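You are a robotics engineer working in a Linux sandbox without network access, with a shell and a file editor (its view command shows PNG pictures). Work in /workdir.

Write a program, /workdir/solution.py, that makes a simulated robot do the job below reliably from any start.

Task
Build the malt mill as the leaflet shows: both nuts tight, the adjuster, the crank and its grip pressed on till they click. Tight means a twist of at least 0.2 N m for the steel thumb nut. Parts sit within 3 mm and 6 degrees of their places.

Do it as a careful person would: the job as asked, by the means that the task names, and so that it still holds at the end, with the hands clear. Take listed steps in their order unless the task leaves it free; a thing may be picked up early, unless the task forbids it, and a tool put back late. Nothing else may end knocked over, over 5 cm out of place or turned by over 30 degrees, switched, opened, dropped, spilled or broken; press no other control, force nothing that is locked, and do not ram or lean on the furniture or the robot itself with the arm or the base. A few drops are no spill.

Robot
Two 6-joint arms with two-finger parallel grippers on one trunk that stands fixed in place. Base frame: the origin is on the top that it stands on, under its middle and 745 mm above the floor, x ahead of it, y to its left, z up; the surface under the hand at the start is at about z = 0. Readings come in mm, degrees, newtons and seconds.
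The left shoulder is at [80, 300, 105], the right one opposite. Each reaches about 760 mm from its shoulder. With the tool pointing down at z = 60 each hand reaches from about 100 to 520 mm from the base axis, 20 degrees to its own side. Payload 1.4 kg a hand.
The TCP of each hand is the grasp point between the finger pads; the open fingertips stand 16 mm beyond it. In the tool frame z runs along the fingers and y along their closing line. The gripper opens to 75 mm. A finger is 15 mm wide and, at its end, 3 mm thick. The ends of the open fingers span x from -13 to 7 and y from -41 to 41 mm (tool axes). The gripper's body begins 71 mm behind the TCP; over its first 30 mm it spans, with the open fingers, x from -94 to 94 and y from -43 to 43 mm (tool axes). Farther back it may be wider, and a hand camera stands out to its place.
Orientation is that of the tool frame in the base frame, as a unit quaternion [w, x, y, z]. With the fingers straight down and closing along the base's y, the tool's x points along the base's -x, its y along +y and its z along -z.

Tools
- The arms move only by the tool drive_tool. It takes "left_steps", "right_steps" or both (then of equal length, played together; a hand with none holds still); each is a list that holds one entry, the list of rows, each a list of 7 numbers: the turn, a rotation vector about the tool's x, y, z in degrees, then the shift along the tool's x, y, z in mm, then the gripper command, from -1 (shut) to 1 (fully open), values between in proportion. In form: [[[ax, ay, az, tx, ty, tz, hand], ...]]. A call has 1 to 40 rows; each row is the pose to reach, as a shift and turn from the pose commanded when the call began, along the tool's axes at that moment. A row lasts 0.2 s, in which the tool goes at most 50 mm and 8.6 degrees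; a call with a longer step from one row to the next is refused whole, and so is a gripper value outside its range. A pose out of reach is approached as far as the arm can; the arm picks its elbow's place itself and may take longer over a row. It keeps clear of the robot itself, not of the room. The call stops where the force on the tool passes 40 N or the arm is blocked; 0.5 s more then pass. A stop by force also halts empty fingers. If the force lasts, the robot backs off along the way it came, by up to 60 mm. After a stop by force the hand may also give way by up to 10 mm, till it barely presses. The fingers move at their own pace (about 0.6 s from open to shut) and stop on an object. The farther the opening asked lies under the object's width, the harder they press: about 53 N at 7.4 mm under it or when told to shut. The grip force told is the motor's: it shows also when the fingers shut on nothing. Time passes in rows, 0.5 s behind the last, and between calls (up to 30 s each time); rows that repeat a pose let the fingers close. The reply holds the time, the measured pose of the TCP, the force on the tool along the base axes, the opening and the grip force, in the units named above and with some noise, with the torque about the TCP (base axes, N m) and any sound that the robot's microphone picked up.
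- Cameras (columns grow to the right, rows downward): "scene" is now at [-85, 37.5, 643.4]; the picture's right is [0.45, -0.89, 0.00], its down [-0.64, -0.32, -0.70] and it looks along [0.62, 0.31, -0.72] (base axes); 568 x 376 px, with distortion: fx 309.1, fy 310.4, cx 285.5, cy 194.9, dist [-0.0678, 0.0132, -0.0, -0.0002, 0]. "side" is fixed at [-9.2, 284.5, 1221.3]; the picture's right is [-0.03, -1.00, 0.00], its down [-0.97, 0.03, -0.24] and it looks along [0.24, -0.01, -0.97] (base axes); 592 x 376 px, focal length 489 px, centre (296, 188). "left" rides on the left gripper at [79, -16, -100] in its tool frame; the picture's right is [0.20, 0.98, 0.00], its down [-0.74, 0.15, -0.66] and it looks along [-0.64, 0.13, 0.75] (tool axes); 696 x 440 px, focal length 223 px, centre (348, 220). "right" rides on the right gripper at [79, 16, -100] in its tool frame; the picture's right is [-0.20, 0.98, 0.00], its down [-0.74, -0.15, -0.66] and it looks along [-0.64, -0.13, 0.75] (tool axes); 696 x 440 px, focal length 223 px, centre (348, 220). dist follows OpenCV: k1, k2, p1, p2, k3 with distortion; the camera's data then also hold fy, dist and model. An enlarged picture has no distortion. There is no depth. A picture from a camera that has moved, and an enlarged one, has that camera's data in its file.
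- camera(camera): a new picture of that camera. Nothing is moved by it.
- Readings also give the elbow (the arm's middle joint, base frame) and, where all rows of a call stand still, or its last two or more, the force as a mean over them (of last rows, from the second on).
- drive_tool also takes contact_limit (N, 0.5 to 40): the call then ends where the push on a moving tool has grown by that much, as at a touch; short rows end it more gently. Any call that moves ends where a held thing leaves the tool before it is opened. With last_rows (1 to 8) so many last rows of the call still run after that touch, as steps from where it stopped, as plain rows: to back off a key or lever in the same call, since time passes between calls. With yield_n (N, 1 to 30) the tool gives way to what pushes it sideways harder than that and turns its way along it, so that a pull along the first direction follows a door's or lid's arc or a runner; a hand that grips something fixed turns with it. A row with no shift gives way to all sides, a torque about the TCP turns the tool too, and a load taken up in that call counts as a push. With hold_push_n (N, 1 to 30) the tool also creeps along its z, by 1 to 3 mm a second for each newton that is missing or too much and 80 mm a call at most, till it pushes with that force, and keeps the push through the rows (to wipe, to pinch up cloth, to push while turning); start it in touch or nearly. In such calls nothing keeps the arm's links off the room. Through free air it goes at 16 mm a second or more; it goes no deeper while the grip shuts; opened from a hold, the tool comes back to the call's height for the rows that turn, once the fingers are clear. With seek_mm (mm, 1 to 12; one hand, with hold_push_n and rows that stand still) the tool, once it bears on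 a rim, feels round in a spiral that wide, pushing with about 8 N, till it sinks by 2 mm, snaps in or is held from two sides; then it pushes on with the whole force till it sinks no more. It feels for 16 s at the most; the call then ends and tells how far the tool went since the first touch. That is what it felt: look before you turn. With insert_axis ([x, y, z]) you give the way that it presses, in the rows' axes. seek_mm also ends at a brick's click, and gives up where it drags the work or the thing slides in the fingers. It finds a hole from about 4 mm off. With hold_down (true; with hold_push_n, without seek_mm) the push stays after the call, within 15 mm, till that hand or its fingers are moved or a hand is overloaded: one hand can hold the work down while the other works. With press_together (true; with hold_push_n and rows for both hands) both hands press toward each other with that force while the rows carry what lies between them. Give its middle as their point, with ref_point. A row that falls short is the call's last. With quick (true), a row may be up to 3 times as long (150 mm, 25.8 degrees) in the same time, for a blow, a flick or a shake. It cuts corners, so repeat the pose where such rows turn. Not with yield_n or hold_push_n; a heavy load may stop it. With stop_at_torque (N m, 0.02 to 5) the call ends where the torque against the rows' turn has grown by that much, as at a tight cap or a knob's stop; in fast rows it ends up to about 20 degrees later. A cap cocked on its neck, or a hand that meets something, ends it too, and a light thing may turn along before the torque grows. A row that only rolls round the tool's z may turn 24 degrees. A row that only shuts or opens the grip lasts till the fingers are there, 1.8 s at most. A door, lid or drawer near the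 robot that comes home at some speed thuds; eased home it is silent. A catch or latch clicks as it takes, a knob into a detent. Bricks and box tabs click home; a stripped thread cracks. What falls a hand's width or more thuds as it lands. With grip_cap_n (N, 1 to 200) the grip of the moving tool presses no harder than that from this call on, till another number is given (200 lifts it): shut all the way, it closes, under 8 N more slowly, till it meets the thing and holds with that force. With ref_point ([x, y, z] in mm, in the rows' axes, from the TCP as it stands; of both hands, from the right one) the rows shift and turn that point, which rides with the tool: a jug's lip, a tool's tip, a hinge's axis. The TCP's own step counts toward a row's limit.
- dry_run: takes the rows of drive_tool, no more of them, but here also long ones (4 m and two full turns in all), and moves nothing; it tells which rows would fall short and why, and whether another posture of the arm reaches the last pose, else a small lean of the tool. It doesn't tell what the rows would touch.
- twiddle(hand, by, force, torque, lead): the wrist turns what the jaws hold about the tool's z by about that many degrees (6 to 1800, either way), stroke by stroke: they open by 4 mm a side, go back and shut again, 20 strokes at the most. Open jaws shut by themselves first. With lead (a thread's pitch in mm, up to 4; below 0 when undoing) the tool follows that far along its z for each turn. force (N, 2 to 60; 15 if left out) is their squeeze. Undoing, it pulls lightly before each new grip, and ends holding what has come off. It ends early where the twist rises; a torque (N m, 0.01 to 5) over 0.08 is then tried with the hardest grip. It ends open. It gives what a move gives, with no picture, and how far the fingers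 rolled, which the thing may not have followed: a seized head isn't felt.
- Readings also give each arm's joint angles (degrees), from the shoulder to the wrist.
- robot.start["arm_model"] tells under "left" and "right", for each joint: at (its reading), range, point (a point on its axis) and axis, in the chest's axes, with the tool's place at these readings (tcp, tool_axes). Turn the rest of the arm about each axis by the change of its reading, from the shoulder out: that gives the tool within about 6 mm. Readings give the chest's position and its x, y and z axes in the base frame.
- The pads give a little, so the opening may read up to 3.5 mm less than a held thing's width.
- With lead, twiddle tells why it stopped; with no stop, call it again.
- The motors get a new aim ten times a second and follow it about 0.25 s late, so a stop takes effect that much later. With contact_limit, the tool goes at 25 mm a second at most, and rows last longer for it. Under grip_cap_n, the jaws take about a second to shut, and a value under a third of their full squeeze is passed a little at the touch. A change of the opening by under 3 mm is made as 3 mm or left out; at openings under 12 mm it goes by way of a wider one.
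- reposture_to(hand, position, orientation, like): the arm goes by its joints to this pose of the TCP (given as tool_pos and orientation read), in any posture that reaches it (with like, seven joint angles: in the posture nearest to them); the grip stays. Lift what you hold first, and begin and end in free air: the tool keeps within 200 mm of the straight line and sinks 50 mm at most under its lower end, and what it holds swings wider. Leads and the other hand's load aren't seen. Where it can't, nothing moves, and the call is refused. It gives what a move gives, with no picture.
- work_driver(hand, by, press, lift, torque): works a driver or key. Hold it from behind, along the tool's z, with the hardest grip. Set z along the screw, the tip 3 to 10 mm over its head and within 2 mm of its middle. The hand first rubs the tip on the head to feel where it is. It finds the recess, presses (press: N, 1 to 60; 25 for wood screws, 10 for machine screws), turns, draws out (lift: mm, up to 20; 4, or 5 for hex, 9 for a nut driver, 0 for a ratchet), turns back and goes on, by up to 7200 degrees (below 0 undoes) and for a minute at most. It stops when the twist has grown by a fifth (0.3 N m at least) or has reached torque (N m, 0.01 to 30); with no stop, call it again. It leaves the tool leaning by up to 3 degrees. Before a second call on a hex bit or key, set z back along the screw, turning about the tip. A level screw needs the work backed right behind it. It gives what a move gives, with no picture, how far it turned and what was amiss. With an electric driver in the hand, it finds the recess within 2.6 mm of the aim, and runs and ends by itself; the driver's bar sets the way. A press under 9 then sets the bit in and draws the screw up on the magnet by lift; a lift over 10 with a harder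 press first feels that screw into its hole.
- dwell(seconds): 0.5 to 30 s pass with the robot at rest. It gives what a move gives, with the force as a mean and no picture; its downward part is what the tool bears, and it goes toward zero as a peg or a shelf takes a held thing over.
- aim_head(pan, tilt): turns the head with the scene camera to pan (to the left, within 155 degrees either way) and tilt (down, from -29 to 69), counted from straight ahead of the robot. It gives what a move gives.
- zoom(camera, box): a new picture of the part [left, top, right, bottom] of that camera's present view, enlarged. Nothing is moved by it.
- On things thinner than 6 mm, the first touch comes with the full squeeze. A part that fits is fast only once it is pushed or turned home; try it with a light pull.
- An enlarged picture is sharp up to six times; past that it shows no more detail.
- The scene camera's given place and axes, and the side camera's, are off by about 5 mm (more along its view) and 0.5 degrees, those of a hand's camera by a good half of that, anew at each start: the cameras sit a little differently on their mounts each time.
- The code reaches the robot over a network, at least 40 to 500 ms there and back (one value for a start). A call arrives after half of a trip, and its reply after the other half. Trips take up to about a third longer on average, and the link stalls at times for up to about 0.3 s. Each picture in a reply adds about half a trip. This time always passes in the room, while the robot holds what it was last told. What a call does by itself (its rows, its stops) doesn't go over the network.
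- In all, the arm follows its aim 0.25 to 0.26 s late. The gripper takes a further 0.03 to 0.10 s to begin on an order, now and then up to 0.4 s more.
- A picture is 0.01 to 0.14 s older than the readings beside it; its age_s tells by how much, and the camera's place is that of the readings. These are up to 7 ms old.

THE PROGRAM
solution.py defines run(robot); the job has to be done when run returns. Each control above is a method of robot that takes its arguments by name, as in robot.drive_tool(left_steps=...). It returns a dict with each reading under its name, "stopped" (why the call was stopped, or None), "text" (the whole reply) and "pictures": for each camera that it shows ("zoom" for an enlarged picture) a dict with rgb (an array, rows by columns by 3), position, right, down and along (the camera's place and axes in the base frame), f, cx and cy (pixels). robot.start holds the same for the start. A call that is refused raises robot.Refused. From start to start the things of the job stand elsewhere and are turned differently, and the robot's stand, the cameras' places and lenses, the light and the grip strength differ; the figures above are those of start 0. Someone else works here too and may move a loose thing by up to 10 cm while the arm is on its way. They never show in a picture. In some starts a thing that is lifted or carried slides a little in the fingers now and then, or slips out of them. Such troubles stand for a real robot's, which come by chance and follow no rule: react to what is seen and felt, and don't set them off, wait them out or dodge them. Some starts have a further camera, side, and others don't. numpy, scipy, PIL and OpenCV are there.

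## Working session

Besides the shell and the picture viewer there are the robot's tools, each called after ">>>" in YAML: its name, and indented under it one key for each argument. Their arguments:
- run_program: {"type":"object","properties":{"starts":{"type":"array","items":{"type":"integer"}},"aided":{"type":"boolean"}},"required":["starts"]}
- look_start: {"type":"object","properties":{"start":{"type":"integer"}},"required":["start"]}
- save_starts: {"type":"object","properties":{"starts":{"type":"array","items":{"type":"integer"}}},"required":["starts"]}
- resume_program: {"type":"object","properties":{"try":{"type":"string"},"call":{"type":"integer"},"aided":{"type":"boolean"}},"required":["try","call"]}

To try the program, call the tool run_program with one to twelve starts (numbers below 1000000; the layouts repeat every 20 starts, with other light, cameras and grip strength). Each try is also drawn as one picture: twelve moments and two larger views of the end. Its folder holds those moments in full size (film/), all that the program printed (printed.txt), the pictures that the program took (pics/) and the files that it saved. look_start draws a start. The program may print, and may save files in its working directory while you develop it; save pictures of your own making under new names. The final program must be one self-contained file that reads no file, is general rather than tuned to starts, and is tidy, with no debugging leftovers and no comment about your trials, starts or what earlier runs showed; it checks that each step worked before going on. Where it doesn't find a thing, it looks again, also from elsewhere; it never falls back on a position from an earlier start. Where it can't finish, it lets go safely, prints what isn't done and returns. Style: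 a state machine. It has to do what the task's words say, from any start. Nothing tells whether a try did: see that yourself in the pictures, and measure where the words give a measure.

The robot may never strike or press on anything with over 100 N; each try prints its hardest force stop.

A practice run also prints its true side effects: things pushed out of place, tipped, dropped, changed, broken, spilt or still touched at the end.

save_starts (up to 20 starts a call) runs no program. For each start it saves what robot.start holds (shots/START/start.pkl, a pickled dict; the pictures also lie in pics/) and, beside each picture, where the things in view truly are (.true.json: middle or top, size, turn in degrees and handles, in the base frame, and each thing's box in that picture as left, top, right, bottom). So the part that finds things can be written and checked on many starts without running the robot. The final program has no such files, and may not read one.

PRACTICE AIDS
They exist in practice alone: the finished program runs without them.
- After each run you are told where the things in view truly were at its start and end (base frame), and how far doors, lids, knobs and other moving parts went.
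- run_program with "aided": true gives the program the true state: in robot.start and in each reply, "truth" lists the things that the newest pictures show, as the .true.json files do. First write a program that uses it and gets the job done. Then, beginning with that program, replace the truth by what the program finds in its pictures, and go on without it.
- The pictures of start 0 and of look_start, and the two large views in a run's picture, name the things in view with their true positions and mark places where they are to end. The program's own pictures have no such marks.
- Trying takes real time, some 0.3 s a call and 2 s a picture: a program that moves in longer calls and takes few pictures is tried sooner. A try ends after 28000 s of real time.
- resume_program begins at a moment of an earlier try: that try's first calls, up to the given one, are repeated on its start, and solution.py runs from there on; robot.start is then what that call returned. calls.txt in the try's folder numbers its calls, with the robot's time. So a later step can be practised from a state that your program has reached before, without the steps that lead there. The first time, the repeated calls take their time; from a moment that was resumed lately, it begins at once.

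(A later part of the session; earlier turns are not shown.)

```bash
cd /workdir; sed -n 1951,2363p solution.py
```

```text
# ---------------------------------------------------------------- the skills of the hand

# Where a part that catches is tried next: along and across the camera's line of sight.
PECKS = (0, 0), (0, 0), (0, 0), (-1.5, 0), (1.5, 0), (0, 1.3), (0, -1.3), (-2.8, 0), (2.8, 0), (0, 0), (-4, 0), (4, 0)
THREAD_PITCH, MILL_HEIGHT = 1.25, 265.0


class Hand:
    """Takes, carries and fits parts, guided by its camera."""

    def __init__(self, arm):
        self.arm, self.room, self.grasp = arm, arm.room, None
        self.drift = np.zeros(3)  # how far off its known place the thing at the fingers is seen in this posture

    def carried(self):
        """The held part, where it is in the room."""
        return Thing(self.room.held.kind, self.arm.tool @ self.room.held.frame)

    def look(self, points):
        return take_view(self.arm, points)

    def look_from(self, points, distances, tilts, apart_from=(), above=0.0, along=(0, 0, 0)):
        """Goes to a near viewpoint with a free sight and takes a picture of the points.

        It is best unlike those of some views, and along a direction; the hand stays above a height.
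        """
        middle = points.mean(0)
        for leeway in (0, 15, 45):
            postures, ways = viewpoints(self.room, points, (distances[0], distances[1] + 3 * leeway),
                                        (max(tilts[0] - leeway, 0), min(tilts[1] + leeway, 80)), self.arm.width, above)
            if len(postures) > (leeway < 45) * 5:
                break
        else:
            raise Trouble("no place to look from")
        seen = share_in_view(self.room.calibration, self.room.calibration.tool(postures), points, self.arm.width)
        costs = effort(postures, self.arm.target) - 900 * np.abs(ways @ along) - 900 * seen
        sights = middle + ways[:, None] * np.arange(10, 150, 10)[:, None]
        for view in apart_from:
            costs += 12 * np.maximum(35 - angle_between(ways, view.camera[:3, 3] - middle), 0)
        for thing in self.room.things:
            if not thing.is_block and thing.distance(middle) > 0:
                costs += 80 * np.sum(thing.distance(sights) < 6, 1)
        self.arm.travel(postures[costs.argmin()])
        return self.look(points)

    def follow(self, path, fastest=10.0):
        self.arm.glide(path, np.full(len(path), FAR), fastest)

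    def back_off(self):
        self.follow(self.room.way_out(self.room.calibration.tool(self.arm.target), self.arm.width))

    def come_in(self, tool, opening):
        """Goes to a tight pose of the tool by its best straight way in."""
        path = self.room.way_out(tool, opening)
        self.arm.travel(path[-1], opening)
        self.follow(path[::-1], 6)

    def study(self, part, above):
        """Looks at a resting part from two sides; returns what it turns out to be, and a view of its surroundings."""
        distances = np.add((120, 170), 0.9 * above or part.kind.shape.size / 3)
        points, others = part.surround(18), self.room.without(part)
        views = [self.look_from(points, distances, (0, 25), above=above)]
        wide = self.look(part.surround(60))
        blind_hole = part.frame[:3, 2] * [1, 1, 0] * (part.kind in (GRIP, ADJUSTER))
        views.append(self.look_from(points, distances, (30, 50), views, above, blind_hole))
        views = [view.among(others, part) for view in views]
        leads = ranked(glance(guess.dropped(others), views, 16) for guess in [part] + twins(part))
        find = ranked(identify(lead.thing.dropped(others), views, others) for lead in leads[:2])[0]
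        return find, wide

    def sight(self, part, expected):
        """Takes one more picture of a resting part and corrects its pose, which may have changed a little."""
        views = [self.look(part.surround(8)).among(self.room.things, part)]
        if views[0].shows(part.skin()).mean() < 0.35:
            return
        tilt = 2 if abs(expected[2, 2]) < 0.99 else 0.3
        frame, support = refit(Thing(part.kind, expected), views, [tilt / 2, tilt / 2, 1, 0.8, 0.8, 0.6])
        moved = best_of(part.kind.shape, displaced(expected, 7, 1, (-4, 0, 4)), views, 1)[0]
        other = refit(Thing(part.kind, moved), views, [tilt, tilt, 3, 2, 2, 0.6])
        if other[1] > support + 0.08:
            frame, support = other
        part.frame = frame
        if support < 0.22 or length(offset_from(frame, expected)[3:]) > 4.5:
            raise Trouble(f"the {part.kind.name} is not where it was")

    def close_in(self, part, plan):
        """Puts the open fingers around a part, looking at it on the way."""
        arm, room = self.arm, self.room
        part.frame = plan.source
        path = room.way_out(part.frame @ plan.grasp.frame, plan.opening)
        away = room.calibration.tool(path[-1])[:3, 3] - room.calibration.tool(path[0])[:3, 3]
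        arm.travel(path[-1], plan.opening)
        self.sight(part, plan.source)
        for share in (0.55, 0, 0):
            arm.slide(shift(share * away) @ part.frame @ plan.grasp.frame, 6)
            arm.settle()
            self.sight(part, plan.source)
            miss = length(apply(part.frame @ plan.grasp.frame - arm.tool, PAD_POINTS[1]))
            if miss < 2:
                break
        self.drift = apply(part.frame - plan.source, part.kind.middle)
        if miss > (3.2 if part.kind.is_small else 5):
            raise Trouble(f"the fingers do not get around the {part.kind.name}")

    def clasp(self, part, plan):
        """Grasps a part as planned."""
        arm, room, self.grasp = self.arm, self.room, plan.grasp
        self.close_in(part, plan)
        for _ in range(3):
            held = inverse(arm.tool) @ part.frame
            arm.set_jaws(SHUT)
            if arm.width < plan.grasp.width + 2:
                break
            arm.set_jaws(plan.opening)  # the fingertips have caught a wider stretch just below
            arm.slide(shift(1.5 * UP) @ room.calibration.tool(arm.target), 3)
        self.check_hold()
        room.things.remove(part)
        room.held = Thing(part.kind, shift([0, -apply(held @ plan.grasp.frame, PAD_POINTS[1])[1], 0]) @ held)

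    def take(self, part, plan):
        """Grasps a part as planned and lifts it."""
        arm = self.arm
        self.clasp(part, plan)
        arm.play([arm.target] * 2, self.weight())
        if plan.rise > LIFT:
            arm.slide(shift(plan.rise * UP) @ arm.tool, 6)
        for _ in range(5):  # a heavy part may turn in the fingers for as long as its far end stays down
            self.back_off()
            if self.sight_held() < 7:
                break

    def weight(self):
        held = self.room.held
        return Load(-held.kind.weight * UP, apply(held.frame, held.kind.centre)) if held else Load()

    def is_holding(self):
        return self.grasp.width - 4.5 < self.arm.width < self.grasp.width + 2

    def check_hold(self):
        if not self.is_holding():
            raise Trouble("the fingers do not hold the part")

    def sight_held(self, views=()):
        """Corrects the pose of the part between the fingers, and returns how far it has slid or turned there, in mm.

        A picture tells little of a slide along its line of sight, so that takes more evidence.
        """
        self.check_hold()
        views = views or [self.look(self.carried().surround(6))]
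        part, tool, held, pad = self.carried(), views[-1].tool, self.room.held.frame, PAD_POINTS[1]
        views, pivot = [view.among(self.room.things, part) for view in views], apply(inverse(held), pad)
        shape = part.kind.shape

        def slipped(angles, depths):
            angle, aside, deep = grid(angles, np.arange(-8, 9), depths)
            slides = shift(np.outer(aside, ASIDE) + np.outer(deep, DEEP))
            return tool @ slides @ shift(pad) @ turn(1, angle) @ shift(-pad) @ held

        def merit(fit):
            slide = abs(apply(fit[0] - part.frame, pivot) @ tool[:3, :3] @ DEEP)
            angle = length(offset_from(fit[0], part.frame)[:3])
            return fit[1] - (fit is not fits[0]) * (0.04 + 0.02 * slide + 0.003 * angle)

        fits = [refit(part, views, spread_along(tool, [1, 2, 1, 0.7, 0.7, 0.7]), pivot)]
        angles = np.arange(-8, 8, 90 / shape.size)
        searches = [([0], [-16, 0, 16]), (np.arange(-6, 7, 3), [-16, 0, 16])]
        if fits[0][1] < 0.25:
            searches.append(([0], np.arange(-80, 81, 16)))
        for depths, middles in searches:
            lead = leads_among(shape, [slipped(middle + angles, depths) for middle in middles], views[:1], 1.2)[0]
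            fits.append(refit(Thing(part.kind, lead), views, spread_along(tool, [2, 4, 2, 2.5, 0.7, 2.5]), pivot))
        frame, support = max(fits, key=merit)
        if support < 0.15:
            raise Trouble(f"the {part.kind.name} is not to be seen between the fingers")
        self.room.held.frame = inverse(tool) @ frame
        return length(apply(frame - part.frame, shape.corners)).max()

    def plan_for(self, spots):
        """How the part, as it is held now, is left on the first of the spots that allows it."""
        grasp = replace(self.grasp, frame=inverse(self.room.held.frame))
        for spot, slack in itertools.product(spots, (5, 2)):
            (cost,), (target,) = hardships(self.room, spot, [grasp], self.room.things, slack)
            if np.isfinite(cost):
                return Plan(cost, grasp, grasp.width + 2 * slack, None, target, spot)
        raise Trouble("the part cannot be left there as it is held")

    def bring(self, plan, height):
        """Carries the held part to a height over its spot; returns the plan, made anew if the part has slid."""
        arm, room, path = self.arm, self.room, None
        for _ in range(4):
            slip = to_twist(room.held.frame @ plan.grasp.frame)
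            if length(slip[:3]) > 6 or length(slip[3:]) > 3.5:
                plan = self.plan_for([plan.spot])
            elif path is not None:
                break
            path = room.way_out(plan.spot.lift(height) @ plan.target @ inverse(room.held.frame), arm.width)
            arm.travel(path[-1])
            self.sight_held()
        arm.slide(plan.spot.lift(height) @ plan.target @ inverse(room.held.frame), 6)
        return plan

    def line_up(self, mill, step):
        """Looks at the held part and at the mouth of its seat; returns how the mill and that mouth lie off."""
        mouth = apply(mill.seat(step), step.entry * UP)
        views = [self.look(np.concatenate([around(mouth, 50), self.carried().corners()])), self.look(around(mouth, 22))]
        self.sight_held(views)
        views = [view.behind([self.carried()]) for view in views]
        (fix, support), sway = mill.offset(views), np.zeros(3)
        for host in mill.parts:
            if host.kind is step.loose_host:
                others = [part for part in mill.parts if part is not host]
                views = [view.behind(view.blockers + others) for view in views]
                spread = [0.5] * 6 if host.kind is CRANK else [0.5, 0.5] + [0.05] * 4
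                frame, its_support = refit(Thing(host.kind, fix @ host.frame), views, spread, 8 * UP)
                sway = apply(frame @ inverse(host.frame) - fix, mouth) * [1, 1, 0] * (its_support > 0.1)
                support = its_support if its_support and host.kind is CRANK else support
        if support < 0.1:
            raise Trouble(f"the seat of the {step.kind.name} is not where it was")
        self.drift = apply(fix, mouth) - mouth + sway
        return fix, sway

    def insert(self, mill, step, plan):
        """Lines the held part up over its seat by sight and lowers it, trying around where it catches."""
        arm, room = self.arm, self.room
        fix, sway, trim, height = np.eye(4), np.zeros(3), np.zeros(3), step.entry + 4

        def tool_at(height):
            aside = peck - trim + sway * np.clip((height - 9) / 18, 0, 1)
            return shift(aside) @ fix @ plan.spot.lift(height - step.drop) @ plan.target @ inverse(room.held.frame)

        def go(*heights):
            """Goes through the heights and tells how far off the last the part has ended."""
            arm.play(room.calibration.solve(np.array([tool_at(height) for height in heights + heights[-1:]])))
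            self.check_hold()
            return arm.lag(room.held.frame[:3, 3]) - trim

        for attempt, (along, across) in enumerate(PECKS):
            if attempt in (0, 2, 9):
                fix, sway = self.line_up(mill, step)
            peck = apply(turn(2, heading(arm.tool[:3, :3] @ DEEP)), [along, across, 0])
            for _ in range(3):
                off = go(height + 2, height + 2, height + 0.5, height - 1)
                trim[:2] += 0.7 * off[:2]
                if length(trim) > 7:
                    raise Trouble("something holds the hand off its place")
                if length(off[:2]) < 0.7:
                    break
            aim, idle, behind, floor = height - 1, arm.push, off[2], step.slack - 8
            while aim > floor and length(off[:2]) < 4 and off[2] - behind < (5.5 if arm.push < idle + 3.5 else 2.5):
                below = [mouth for mouth in (step.entry, *step.catches, floor + 5) if mouth < aim + 5]
                last, aim = aim, max(aim - np.clip(aim - max(below, default=0) - 2, 5, 15), floor)
                off = go(*np.linspace(last, aim, 5)[1:])
            engaged = 0.75 * min((step.entry, *step.catches)) * (attempt > 1 and step.kind not in ROLLERS)
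            if aim + off[2] < max(step.slack, engaged) and length(off[:2]) < 5:
                return
            height = step.entry + 4
            if length(off[:2]) < 4 and attempt + 1 < len(PECKS):
                height = min(aim + off[2] + 4, height)
            go(*np.linspace(aim, height, int((height - aim) / 4) + 3)[1:])
        raise Trouble(f"the {step.kind.name} does not go in")

    def press(self, force, point, depth):
        """Presses down at a point of the tool, harder and harder till it clicks or slips, and lets up again."""
        arm, clicks = self.arm, self.arm.clicks
        arm.target = arm.joints
        for push in np.linspace(0, force, int(force / 5) + 2)[1:]:
            arm.play([arm.target] * 3, Load(push * UP, point))
            if arm.clicks > clicks or max(-arm.lag(point)[2] - depth + 3, length(arm.lag(point)[:2])) > 7 + 0.2 * push:
                break
        arm.target = arm.joints
        arm.play([arm.target] * 4, self.weight())

    def straighten(self, mill):
        """Swings the crank by its held grip onto the line of the rollers, or as far as the arm can follow."""
        arm, room = self.arm, self.room
        others = [thing for thing in room.things if thing.kind is not CRANK]
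        self.sight_held()
        for _ in range(7):
            mill.set_swing(mill.swing_of(self.carried().middle() - self.drift))
            angles = np.linspace(0, -0.8 * mill.swing, 20)
            joints, costs = strain(room.calibration, mill.swung(room.calibration.tool(arm.target), angles))
            gaps = room.gaps(joints, arm.width + 10, things=others).min(1)
            free = np.argmin(np.r_[np.isfinite(costs) & (gaps > 2), False])
            if abs(mill.swing) < 0.3 or free < 2:
                break
            self.follow(joints[:free], 4)

    def sight_crank(self, mill):
        """Looks from above which way the crank points; says if it is on its shaft at all."""
        seat, views = mill.swung(mill.base.frame @ shift(CRANK_SEAT), mill.swing), []
        plate = Thing(PLATE, mill.base.frame @ shift(PLATE_SEAT))
        for points, distances in ((np.r_[Thing(CRANK, seat).surround(25), plate.corners()], (230, 290)),
                                  (patch(seat[:3, 3], 125), (290, 340))):
            views.append(self.look_from(points, distances, (0, 15), views, MILL_HEIGHT))
            if mill.find_crank(views[-1]):
                return True
        return False

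    def poke(self, part, force, depth):
        """Presses on top of a part with the shut fingertips."""
        tool = plan_poke(self.room, apply(part.frame @ spins(60 if part.kind.is_round else 180), part.kind.crown))
        self.come_in(shift(6 * UP) @ tool, SHUT)
        self.arm.settle(FINGERTIP)
        self.arm.slide(shift(-2 * UP) @ tool, 3)
        self.press(force, FINGERTIP, depth)
        self.back_off()

    def drag(self, part):
        """Draws a low part into the open with the shut fingertips on top of it."""
        arm, (tool, way), source = self.arm, plan_drag(self.room, part), part.frame
        self.come_in(shift(8 * UP) @ tool, SHUT)
        arm.settle(FINGERTIP)
        self.sight(part, source)
        tool = shift(apply(part.frame - source, part.kind.middle)) @ tool
        arm.slide(tool, 3)
        arm.play([arm.target] * 4, Load((6 + part.kind.weight) * UP, FINGERTIP))
        arm.slide(shift(way) @ tool, 5)
        part.frame = shift(way + arm.lag(FINGERTIP) * [1, 1, 0]) @ source
        arm.slide(shift(6 * UP) @ arm.tool, 3, load=Load())
        self.back_off()

    def release(self, opening):
        """Lets go of the held part, first only just, so that it comes to rest; returns the part."""
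        arm, part = self.arm, self.carried()
        arm.target, arm.bias = arm.joints, np.zeros(6)
        self.room.held = None
        self.room.things.append(part)
        arm.play([arm.target] * 8, Load(), min(self.grasp.width + 2.5, opening))
        arm.set_jaws(opening)
        return part

    def put_down(self, plan):
        """Sets the held part on the mat and returns it."""
        plan = self.bring(plan, 3)
        self.arm.slide(shift(-2 * UP) @ plan.target @ inverse(self.room.held.frame), 2)
        return self.release(plan.opening)

    def gauge(self, mill, step, least_support):
        """Looks at a seat from one side, or from more if in doubt; returns the part as it is there, or None."""
        part, views, swings = Thing(step.kind, mill.seat(step)), [], step.kind in (CRANK, GRIP)
        found = None
        for _ in range(3):
            pair = [self.look_from(np.r_[around(part.middle(), 55), part.corners()], (150, 220), (45, 70), views),
                    self.look(np.r_[part.surround(8), part.surround(8) + 12 * UP])]
            bare = [view.behind([part]) for view in pair]
            fix = mill.offset(bare)[0] if views or swings else mill.locate(bare)
            part.frame = seat = mill.seat(step)
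            views += [view.moved(inverse(fix)).behind([mill.base] + mill.parts) for view in pair]
            guesses = seat @ turn(1, np.arange(-1, 7.0)) if step.kind is CRANK else displaced(seat, 1.5, 1.5)
            groups = np.array_split(raised(guesses, np.arange(-2, min(step.entry, 44), 0.5)), 5)
            lead = Thing(step.kind, leads_among(step.kind.shape, groups, views[1::2], 0.8)[0])
            frame, support = refit(lead, views[1::2], [1, 1, 1, 0.7, 0.7, 1.5])
            if support > least_support:
                found = Thing(step.kind, frame)
                if len(views) > 2 or (frame - seat)[2, 3] < SEATED:
                    break
        return found

    def screw(self, mill, step, nut):
        """Turns a nut down its thread, stroke by stroke and looking how far it has got, till it is tight."""
        arm, room, seat, fix = self.arm, self.room, mill.seat(step), np.eye(4)
        grasp, first, last = plan_strokes(room, nut, seat)
        height, axis = max((nut.frame - seat)[2, 3], 0), apply(inverse(grasp.frame), NUT.centre)

        def tools(angles):
            """The poses of the tool at some angles of the stroke, following the thread."""
            heights = np.maximum(height + THREAD_PITCH * (np.asarray(angles) - first) / 360, 0)
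            return fix @ seat @ shift(np.outer(heights, UP)) @ turn(2, angles) @ grasp.frame

        def swing_to(start, end, pace, **changes):
            angles = np.r_[np.linspace(start, end, int(abs(end - start) / pace) + 2)[1:], end]
            arm.play(room.calibration.solve(tools(angles)), **changes)

        def tighten():
            """Makes a slow stroke, and returns the highest twist that has lasted."""
            angle, twists, peak = first, [0.0, 0.0], 0.0
            while angle > last and peak < AMPLY_TIGHT:
                start, angle = angle, max(angle - (3.5 if twists[-1] > 0.08 else 7), last)
                swing_to(start, angle, 2)
                twists.append(arm.twist)
                peak = max(peak, np.mean(twists[-3:]))
            swing_to(angle, max(angle - 35, last), 3)
            return peak

        self.come_in(tools([first])[0], STROKE_OPENING)
        resists, peaks = False, [0.0, 0.0]
        for stroke in range(int(4000 / (first - last))):
            if stroke % 3 == 0:
                views = [self.look(around(nut.middle(), 45)), self.look(nut.surround(12))]
                fix = mill.offset([view.behind([nut]) for view in views])[0]
                views, heights = [views[1].behind([mill.base] + mill.parts)], np.arange(-1, height + 3, 0.25)
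                frame, agreement = best_of(NUT.shape, fix @ seat @ shift(np.outer(heights, UP)), views, 0.7)
                height = (frame - fix @ seat)[2, 3] if agreement > 0.2 else height
                swing_to(first, first, 1)
            arm.settle(axis)
            arm.set_jaws(SHUT)
            if abs(arm.width - grasp.width + 1) > 4:
                raise Trouble("the fingers do not hold the nut")
            arm.play([arm.target] * 2, Load(step.push * UP, axis))
            if resists:
                peaks.append(tighten())
            else:
                swing_to(first, last, 7)
            height = max(height + THREAD_PITCH * (last - first) / 360, 0)
            resists, nut.frame = arm.twist > 0.15 or height < 0.2, seat @ shift(height * UP)
            arm.target, arm.bias = arm.joints, np.zeros(6)
            arm.set_jaws(STROKE_OPENING, Load())
            if peaks[-1] >= AMPLY_TIGHT or min(peaks[-2:]) >= TIGHT:
                return
            swing_to(last, first, 14, quick=True)
        raise Trouble("the nut does not get tight")
```

```bash
cd /workdir; sed -n 2364,2732p solution.py
```

```text
# ---------------------------------------------------------------- the job

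WORKPLACES = (340, 310, 30), (340, 160, 30), (340, 460, 30), (220, 310, 30)
UNKNOWN_HEIGHT = 170.0  # no loose part stands higher
PATIENCE = 8  # how often one step may go wrong


class State(Enum):
    CALIBRATE = auto()
    SURVEY = auto()
    INSPECT = auto()
    GRASP = auto()
    DRAG = auto()
    PUT_DOWN = auto()
    INSERT = auto()
    SEAT = auto()
    CHECK = auto()
    SCREW = auto()
    PRESS = auto()
    RECOVER = auto()
    REGAIN = auto()
    PARK = auto()
    DONE = auto()


@dataclass
class Progress:
    """How far the present step has got."""
    part: Thing = None
    plan: Plan = None
    placed: bool = False
    fast: bool = False
    efforts: int = 0
    failures: int = 0
    surveys: int = 0
    lost_at: np.ndarray = None


class Builder:
    """The state machine: each state is a method that does its work and returns the next state."""

    def __init__(self, robot):
        self.room = Room()
        self.arm = Arm(robot, self.room)
        self.hand = Hand(self.arm)
        self.state, self.done, self.now = State.CALIBRATE, 0, Progress()
        self.mill = self.bench = None

    @property
    def step(self):
        return LEAFLET[self.done]

    @property
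    def loose(self):
        return [thing for thing in self.room.things if thing.kind in PARTS and thing not in self.mill.parts]

    @property
    def missing(self):
        """The kinds of the parts that are still needed and whose places are not known."""
        needed, known = Counter(step.kind for step in LEAFLET[self.done:]), Counter(part.kind for part in self.loose)
        return list((needed - known).elements())

    def arrange(self, loose):
        """Sets up the room with these loose parts in it."""
        fixed = [self.mill.base, self.bench] + surroundings(self.bench.frame, loose) + TRUNK
        self.room.things = fixed + self.mill.parts + loose

    def advance(self):
        try:
            self.state = getattr(self, self.state.name.lower())()
        except Exception as trouble:
            self.now.failures += 1
            self.state = State.RECOVER if self.now.failures <= PATIENCE else State.PARK
            print(f"step {self.done + 1}: {trouble}")

    def calibrate(self):
        """Finds the mill's base and learns from pictures of it where the hand truly is."""
        arm, room, hand = self.arm, self.room, self.hand
        unknown = [block((100, -250, 0), (700, 950, UNKNOWN_HEIGHT)), block((580, -450, 0), (780, 1050, 600))]
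        room.things = unknown + TRUNK
        arm.reset()
        if not self.now.failures:
            arm.glide(np.linspace(arm.target, arm.target + [0, -13, -7, -2, 0, 0], 10), np.full(10, 20.0), jaws=SHUT)
        for place in np.array(WORKPLACES, float):
            view = hand.look_from(patch(place, 200), (380, 430), (0, 12))
            base = spot_base(view, place)
            if base is not None:
                break
        else:
            raise Trouble("the base is not to be seen")
        sightings = [(view.stance, inverse(view.camera) @ base)]
        room.calibration, base = calibrate(sightings)
        arm.target = arm.joints
        outline = np.r_[np.stack(grid((-112, 0, 112), (-68, 68), [-20]), 1),
                        np.stack(grid((-75, 75), (-15, 15), [128]), 1)]
        postures, chosen = viewpoints(room, apply(base, outline), (240, 330), (0, 45), SHUT)[0], [arm.target]
        postures = postures[postures[:, 1] > -36]
        for _ in range(11):
            chosen.append(postures[np.min([length((postures - c) * [1, 1, 1, 1, 1, 0.6]) for c in chosen], 0).argmax()])
        del chosen[0]
        while chosen:
            arm.travel(chosen.pop(effort(np.array(chosen), arm.target).argmin()))
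            view = hand.look(apply(base, outline))
            fit = sight_base(view, base, 36 if len(sightings) < 5 else 9)
            if fit.support > 0.45:
                sightings.append((view.stance, inverse(view.camera) @ fit.frame))
                room.calibration, base = calibrate(sightings)
                arm.target = arm.joints
        sightings = [sighting for sighting in sightings if sighting_miss(sighting, room.calibration, base) < 5]
        if len(sightings) < 9:
            raise Trouble("the base was not seen well enough")
        room.calibration, base = calibrate(sightings)
        arm.target = arm.joints
        self.mill, self.bench = Mill(Thing(BASE, base)), Thing(BENCH, base @ BENCH_FROM_BASE)
        self.arrange([])
        return State.SURVEY

    def survey(self):
        """Looks for the missing parts, around the place where one was lost or else everywhere."""
        room, bench, now, near, spent = self.room, self.bench, self.now, self.now.lost_at, []
        if near is None:
            places = np.array([apply(bench.frame, (x, y, 20)) for row, y in enumerate(np.linspace(-370, 420, 6))
                               for x in (-195, -35, 120)[::(-1) ** row]])
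            places += room.random.normal(0, [20, 20, 0]) * bool(now.surveys)
            area, floors = bench.frame[:3, 3] + [[-330, -490, 0], [250, 530, 0]], (0, MAT_TOP, 26)
        else:
            places = apply(spins(72), [70, 0, 0]) + [*near[:2], 20]
            area, floors = near + [[-190], [190]], (0, MAT_TOP, 28, 42, 144)
        self.arm.set_jaws(SHUT)
        views = [self.hand.look_from(patch(place, 125), (290, 350), (0, 10), above=UNKNOWN_HEIGHT + 20)
                 for place in places]
        if near is None:
            spread = [0.01, 0.01, 0.5, 3, 3, 0.01]
            bench.frame = refine(BENCH.shape, bench.frame, views, spread, (4, 2.5, 1.5, 1, 0.6)).frame
            now.surveys += 1
            self.arrange(self.loose if self.missing and now.surveys % 4 else [])
        now.part = now.lost_at = None
        for patience in (3, 8, 24):
            if self.missing:
                finds = find_parts(self.missing, Sweep(views, *area, room.things, floors), spent, patience)
                self.arrange(self.loose + [find.thing for find in finds])
                doubtful = [find.thing for find in finds if find.score < 0.95 or not find.thing.kind.is_small]
                spent += [part for part in doubtful if not self.confirm(part, UNKNOWN_HEIGHT)]
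        urgent = self.step.kind in self.missing or self.missing and not self.done
        if urgent and (near is not None or now.surveys % 3):
            return State.SURVEY
        if all(part.kind is not self.step.kind for part in self.loose):
            raise Trouble(f"no {self.step.kind.name} is to be found")
        return State.INSPECT

    def confirm(self, part, above=0.0):
        """Corrects a part and those near it by a close look, or forgets it; says if it is there."""
        find, wide = self.hand.study(part, above)
        kind = find.thing.kind
        there = find.score > (0.6 if kind.is_small else 0.55)
        if there:
            part.frame = find.thing.frame
            rivals = [other for other in self.loose if other.kind is kind and kind is not part.kind]
            for rival in rivals:
                rival.kind = part.kind
            if rivals or kind in self.missing:
                part.kind = kind
        for other in self.loose:
            views = [wide.among(self.room.things, other)]
            if other is not part and other.is_near(part, 45) and views[0].shows(other.skin()).mean() > 0.8:
                find = home_in(other, views, self.room.without(other))
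                other.frame = find.thing.frame if find.score > 0.6 else other.frame
        self.arrange([other for other in self.loose if there or other is not part])
        return there

    def inspect(self):
        """Picks a part for the present step and takes a close look at it."""
        now, parts = self.now, [part for part in self.loose if part.kind is self.step.kind]
        if now.part not in self.loose:
            if not parts:
                return State.SURVEY
            now.part = max(parts, key=lambda part: part.frame[2, 2])
        kind = now.part.kind
        if not self.confirm(now.part):
            now.lost_at = now.part.middle()
            raise Trouble(f"the {kind.name} is gone from its place")
        if now.part.kind is not kind:
            now.part = None
            raise Trouble(f"this is not the {kind.name}")
        return State.GRASP

    def grasp(self):
        """Takes the part for the mill, or for the mat if it must be grasped anew or only lies in the way."""
        now, part, room = self.now, self.now.part, self.room
        rise = self.rise_of(part)
        if self.step.kind is CRANK:
            self.mill.set_swing(0.0)
        goals = goals_of(self.step, self.mill.seat(self.step)) if part.kind is self.step.kind else []
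        plans = (plan_move(room, self.bench, part, spot, rise) for spot in goals or [anywhere(room, self.bench, part)])
        now.plan = next(filter(None, plans), None)
        if not now.plan and now.failures % 2 == 0 and (part.kind.is_small or now.failures):
            return State.DRAG
        if not now.plan:
            others = [other for other in self.loose if other.is_near(part, 40) or other.kind is part.kind]
            now.part = room.random.choice([other for other in others if other is not part] or [part])
            raise Trouble(f"no way to grasp the {part.kind.name}")
        self.hand.take(part, now.plan)
        return State.INSERT if now.plan.spot in goals else State.PUT_DOWN

    def height_on_seat(self, part):
        """How far a part lies above the seat of the present step; None if it is not on its way onto that."""
        offset = apply(inverse(self.mill.seat(self.step)), part.middle()) - part.kind.middle
        engaged = part.kind is self.step.kind and length(offset[:2]) < 6 and -7 < offset[2] < self.step.entry + 1
        return offset[2] if engaged else None

    def rise_of(self, part):
        """How far a part has to be lifted to come free, which is farther where it is caught over its seat."""
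        height = self.height_on_seat(part)
        return LIFT if height is None else max(self.step.entry + 5 - height, LIFT)

    def drag(self):
        self.hand.drag(self.now.part)
        return self.take_up_again(self.now.part)

    def put_down(self):
        part = self.now.part = self.hand.put_down(self.now.plan)
        self.hand.back_off()
        return self.take_up_again(part)

    def take_up_again(self, part):
        """Goes on with a part that has been moved, or with another if it only lay in the way."""
        self.now.part, self.now.efforts = part if part.kind is self.step.kind else None, self.now.efforts + 1
        if self.now.efforts > 6:
            raise Trouble(f"the {part.kind.name} does not get into a grasp that fits")
        return State.INSPECT

    def insert(self):
        now, step, clicks = self.now, self.step, self.arm.clicks
        now.plan = self.hand.bring(now.plan, step.entry + 4 - step.drop)
        self.hand.insert(self.mill, step, now.plan)
        now.placed, now.efforts, now.fast = True, 0, step.clicks and self.arm.clicks > clicks
        return State.SEAT

    def seat(self):
        """Presses the held part home and lets go of it."""
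        now, step, hand, clicks = self.now, self.step, self.hand, self.arm.clicks
        if not now.fast:
            hand.press(step.push, self.room.held.frame[:3, 3], step.slack)
            now.fast = step.clicks and self.arm.clicks > clicks
        if not now.fast and (hand.carried().frame - self.mill.seat(step))[2, 3] < -9:
            now.placed = False
            raise Trouble(f"the {step.kind.name} meets no seat")
        if step.kind is GRIP:
            hand.straighten(self.mill)
        now.part = hand.release(now.plan.opening)
        hand.back_off()
        return State.CHECK

    def check(self):
        """Looks whether the part sits in its place, and goes on to the next step only if it does."""
        now, step, mill, swing = self.now, self.step, self.mill, self.mill.swing
        least_support = 0.22 if now.fast else 0.3
        if step.kind in (CRANK, GRIP) and self.hand.sight_crank(mill):
            least_support = 0.15 if step.kind is CRANK else least_support
        elif step.kind is GRIP:
            raise Trouble("the crank is not to be seen on its shaft")
        if now.placed:
            now.part.frame = mill.swung(now.part.frame, mill.swing - swing)
        found = self.hand.gauge(mill, step, least_support)
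        if now.fast and not found:
            raise Trouble(f"the {step.kind.name} is not to be seen in its place")
        seat = mill.seat(step)
        self.arrange([part for part in self.loose if part is not now.part] + [found] * bool(found))
        now.part, now.placed = found, bool(found)
        if not found:
            now.lost_at = seat[:3, 3]
            return State.SURVEY
        height, askew = (found.frame - seat)[2, 3], abs(mill.swing) * (step.kind is GRIP)
        if step.kind is GRIP and height < step.slack:
            found.frame = seat @ shift(height * UP)
        unfastened = (step.clicks or step.kind is NUT) and not now.fast
        amiss = height > (2 if now.fast else 1) * SEATED
        if (unfastened and step.kind is NUT or now.efforts < 2 and (unfastened or amiss)
                or now.efforts < 4 and askew > STRAIGHT):
            now.efforts += 1
            return State.SCREW if step.kind is NUT else State.PRESS
        if height > (1 if unfastened else 2) * SEATED:
            now.placed, now.efforts = now.fast, 0
            raise Trouble(f"the {step.kind.name} does not go down")
        if askew > 1.5 * STRAIGHT:
            now.efforts = 0
            raise Trouble("the crank does not stay in line")
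        found.frame = seat
        mill.parts.append(found)
        self.done, self.now, self.room.dislike = self.done + 1, Progress(), np.zeros((3, 3))
        return State.INSPECT if self.done < len(LEAFLET) else State.PARK

    def screw(self):
        self.hand.screw(self.mill, self.step, self.now.part)
        self.now.fast = True
        self.hand.back_off()
        return State.CHECK

    def press(self):
        """Presses once more on a part that is not home: with the fingertips, or, as the grip sways, holding it."""
        now, step, clicks = self.now, self.step, self.arm.clicks
        if step.kind is GRIP:
            now.plan = plan_hold(self.room, now.part, step.push)
            self.hand.clasp(now.part, now.plan)
            return State.SEAT
        self.hand.poke(now.part, CLICK_PUSH if step.clicks else 15, (now.part.frame - self.mill.seat(step))[2, 3])
        now.fast |= step.clicks and self.arm.clicks > clicks
        return State.CHECK

    def recover(self):
        """Frees the hand after something went wrong: a held part is left on its seat or put on the mat."""
        now, arm, room, hand = self.now, self.arm, self.room, self.hand
        if not self.mill:
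            return State.CALIBRATE
        arm.load, room.dislike = hand.weight(), room.random.normal(0, 2, (3, 3))
        arm.target, arm.bias = arm.joints, np.zeros(6)
        if room.held:
            part = hand.carried()
            height = self.height_on_seat(part)
            on_seat = now.placed or height is not None and height < self.step.entry
            if not hand.is_holding():
                room.held, now.part, now.placed, now.lost_at = None, part, on_seat, None if on_seat else part.middle()
                room.things += [part] * int(on_seat)
            elif on_seat:
                now.part, now.placed = hand.release(hand.grasp.width + 5), True
            else:
                hand.back_off()
                spots = [anywhere(room, self.bench, part)] + anyhow(room, self.bench, part)
                now.part = hand.put_down(hand.plan_for(spots))
        elif arm.jaws == SHUT and arm.width > 3:
            arm.set_jaws(min(arm.width + 7, OPEN), Load())
        arm.play([arm.target], Load())
        hand.back_off()
        return State.REGAIN

    def regain(self):
        """Makes sure of the mill's place and takes up the step again."""
        now, mill, hand = self.now, self.mill, self.hand
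        mill.search(hand.look_from(patch(mill.base.frame[:3, 3], 200), (360, 420), (10, 35), above=UNKNOWN_HEIGHT))
        if self.step.kind is GRIP and not now.placed and not hand.sight_crank(mill):
            raise Trouble("the crank is not to be seen on its shaft")
        mill.locate([hand.look_from(mill.whole().surround(10), (230, 300), (25, 50))])
        if now.placed or self.step.kind in self.missing and now.failures % 4 == 0:
            return State.CHECK
        return State.SURVEY if now.lost_at is not None or now.failures % 3 == 0 else State.INSPECT

    def park(self):
        """Lets go of what is still held, takes the hand well clear and says what is not done."""
        arm, room, hand = self.arm, self.room, self.hand
        with suppress(Exception):
            arm.reset()
            if room.held:
                arm.slide(shift(hand.carried().dropped(room.things).middle() - hand.carried().middle()) @ arm.tool, 5)
        with suppress(Exception):
            if room.held or arm.jaws == SHUT and arm.width > 3:
                room.held = None
                arm.set_jaws(min(arm.width + 8, OPEN), Load())
            if self.mill:
                hand.back_off()
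                hand.look_from(self.mill.whole().surround(40), (330, 400), (10, 45), above=250)
        undone = [step.kind.name for step in LEAFLET[self.done:]]
        print("Not done: " + ", ".join(undone) if undone else "The mill is built.")
        return State.DONE


def run(robot):
    builder = Builder(robot)
    while builder.state is not State.DONE:
        builder.advance()
```

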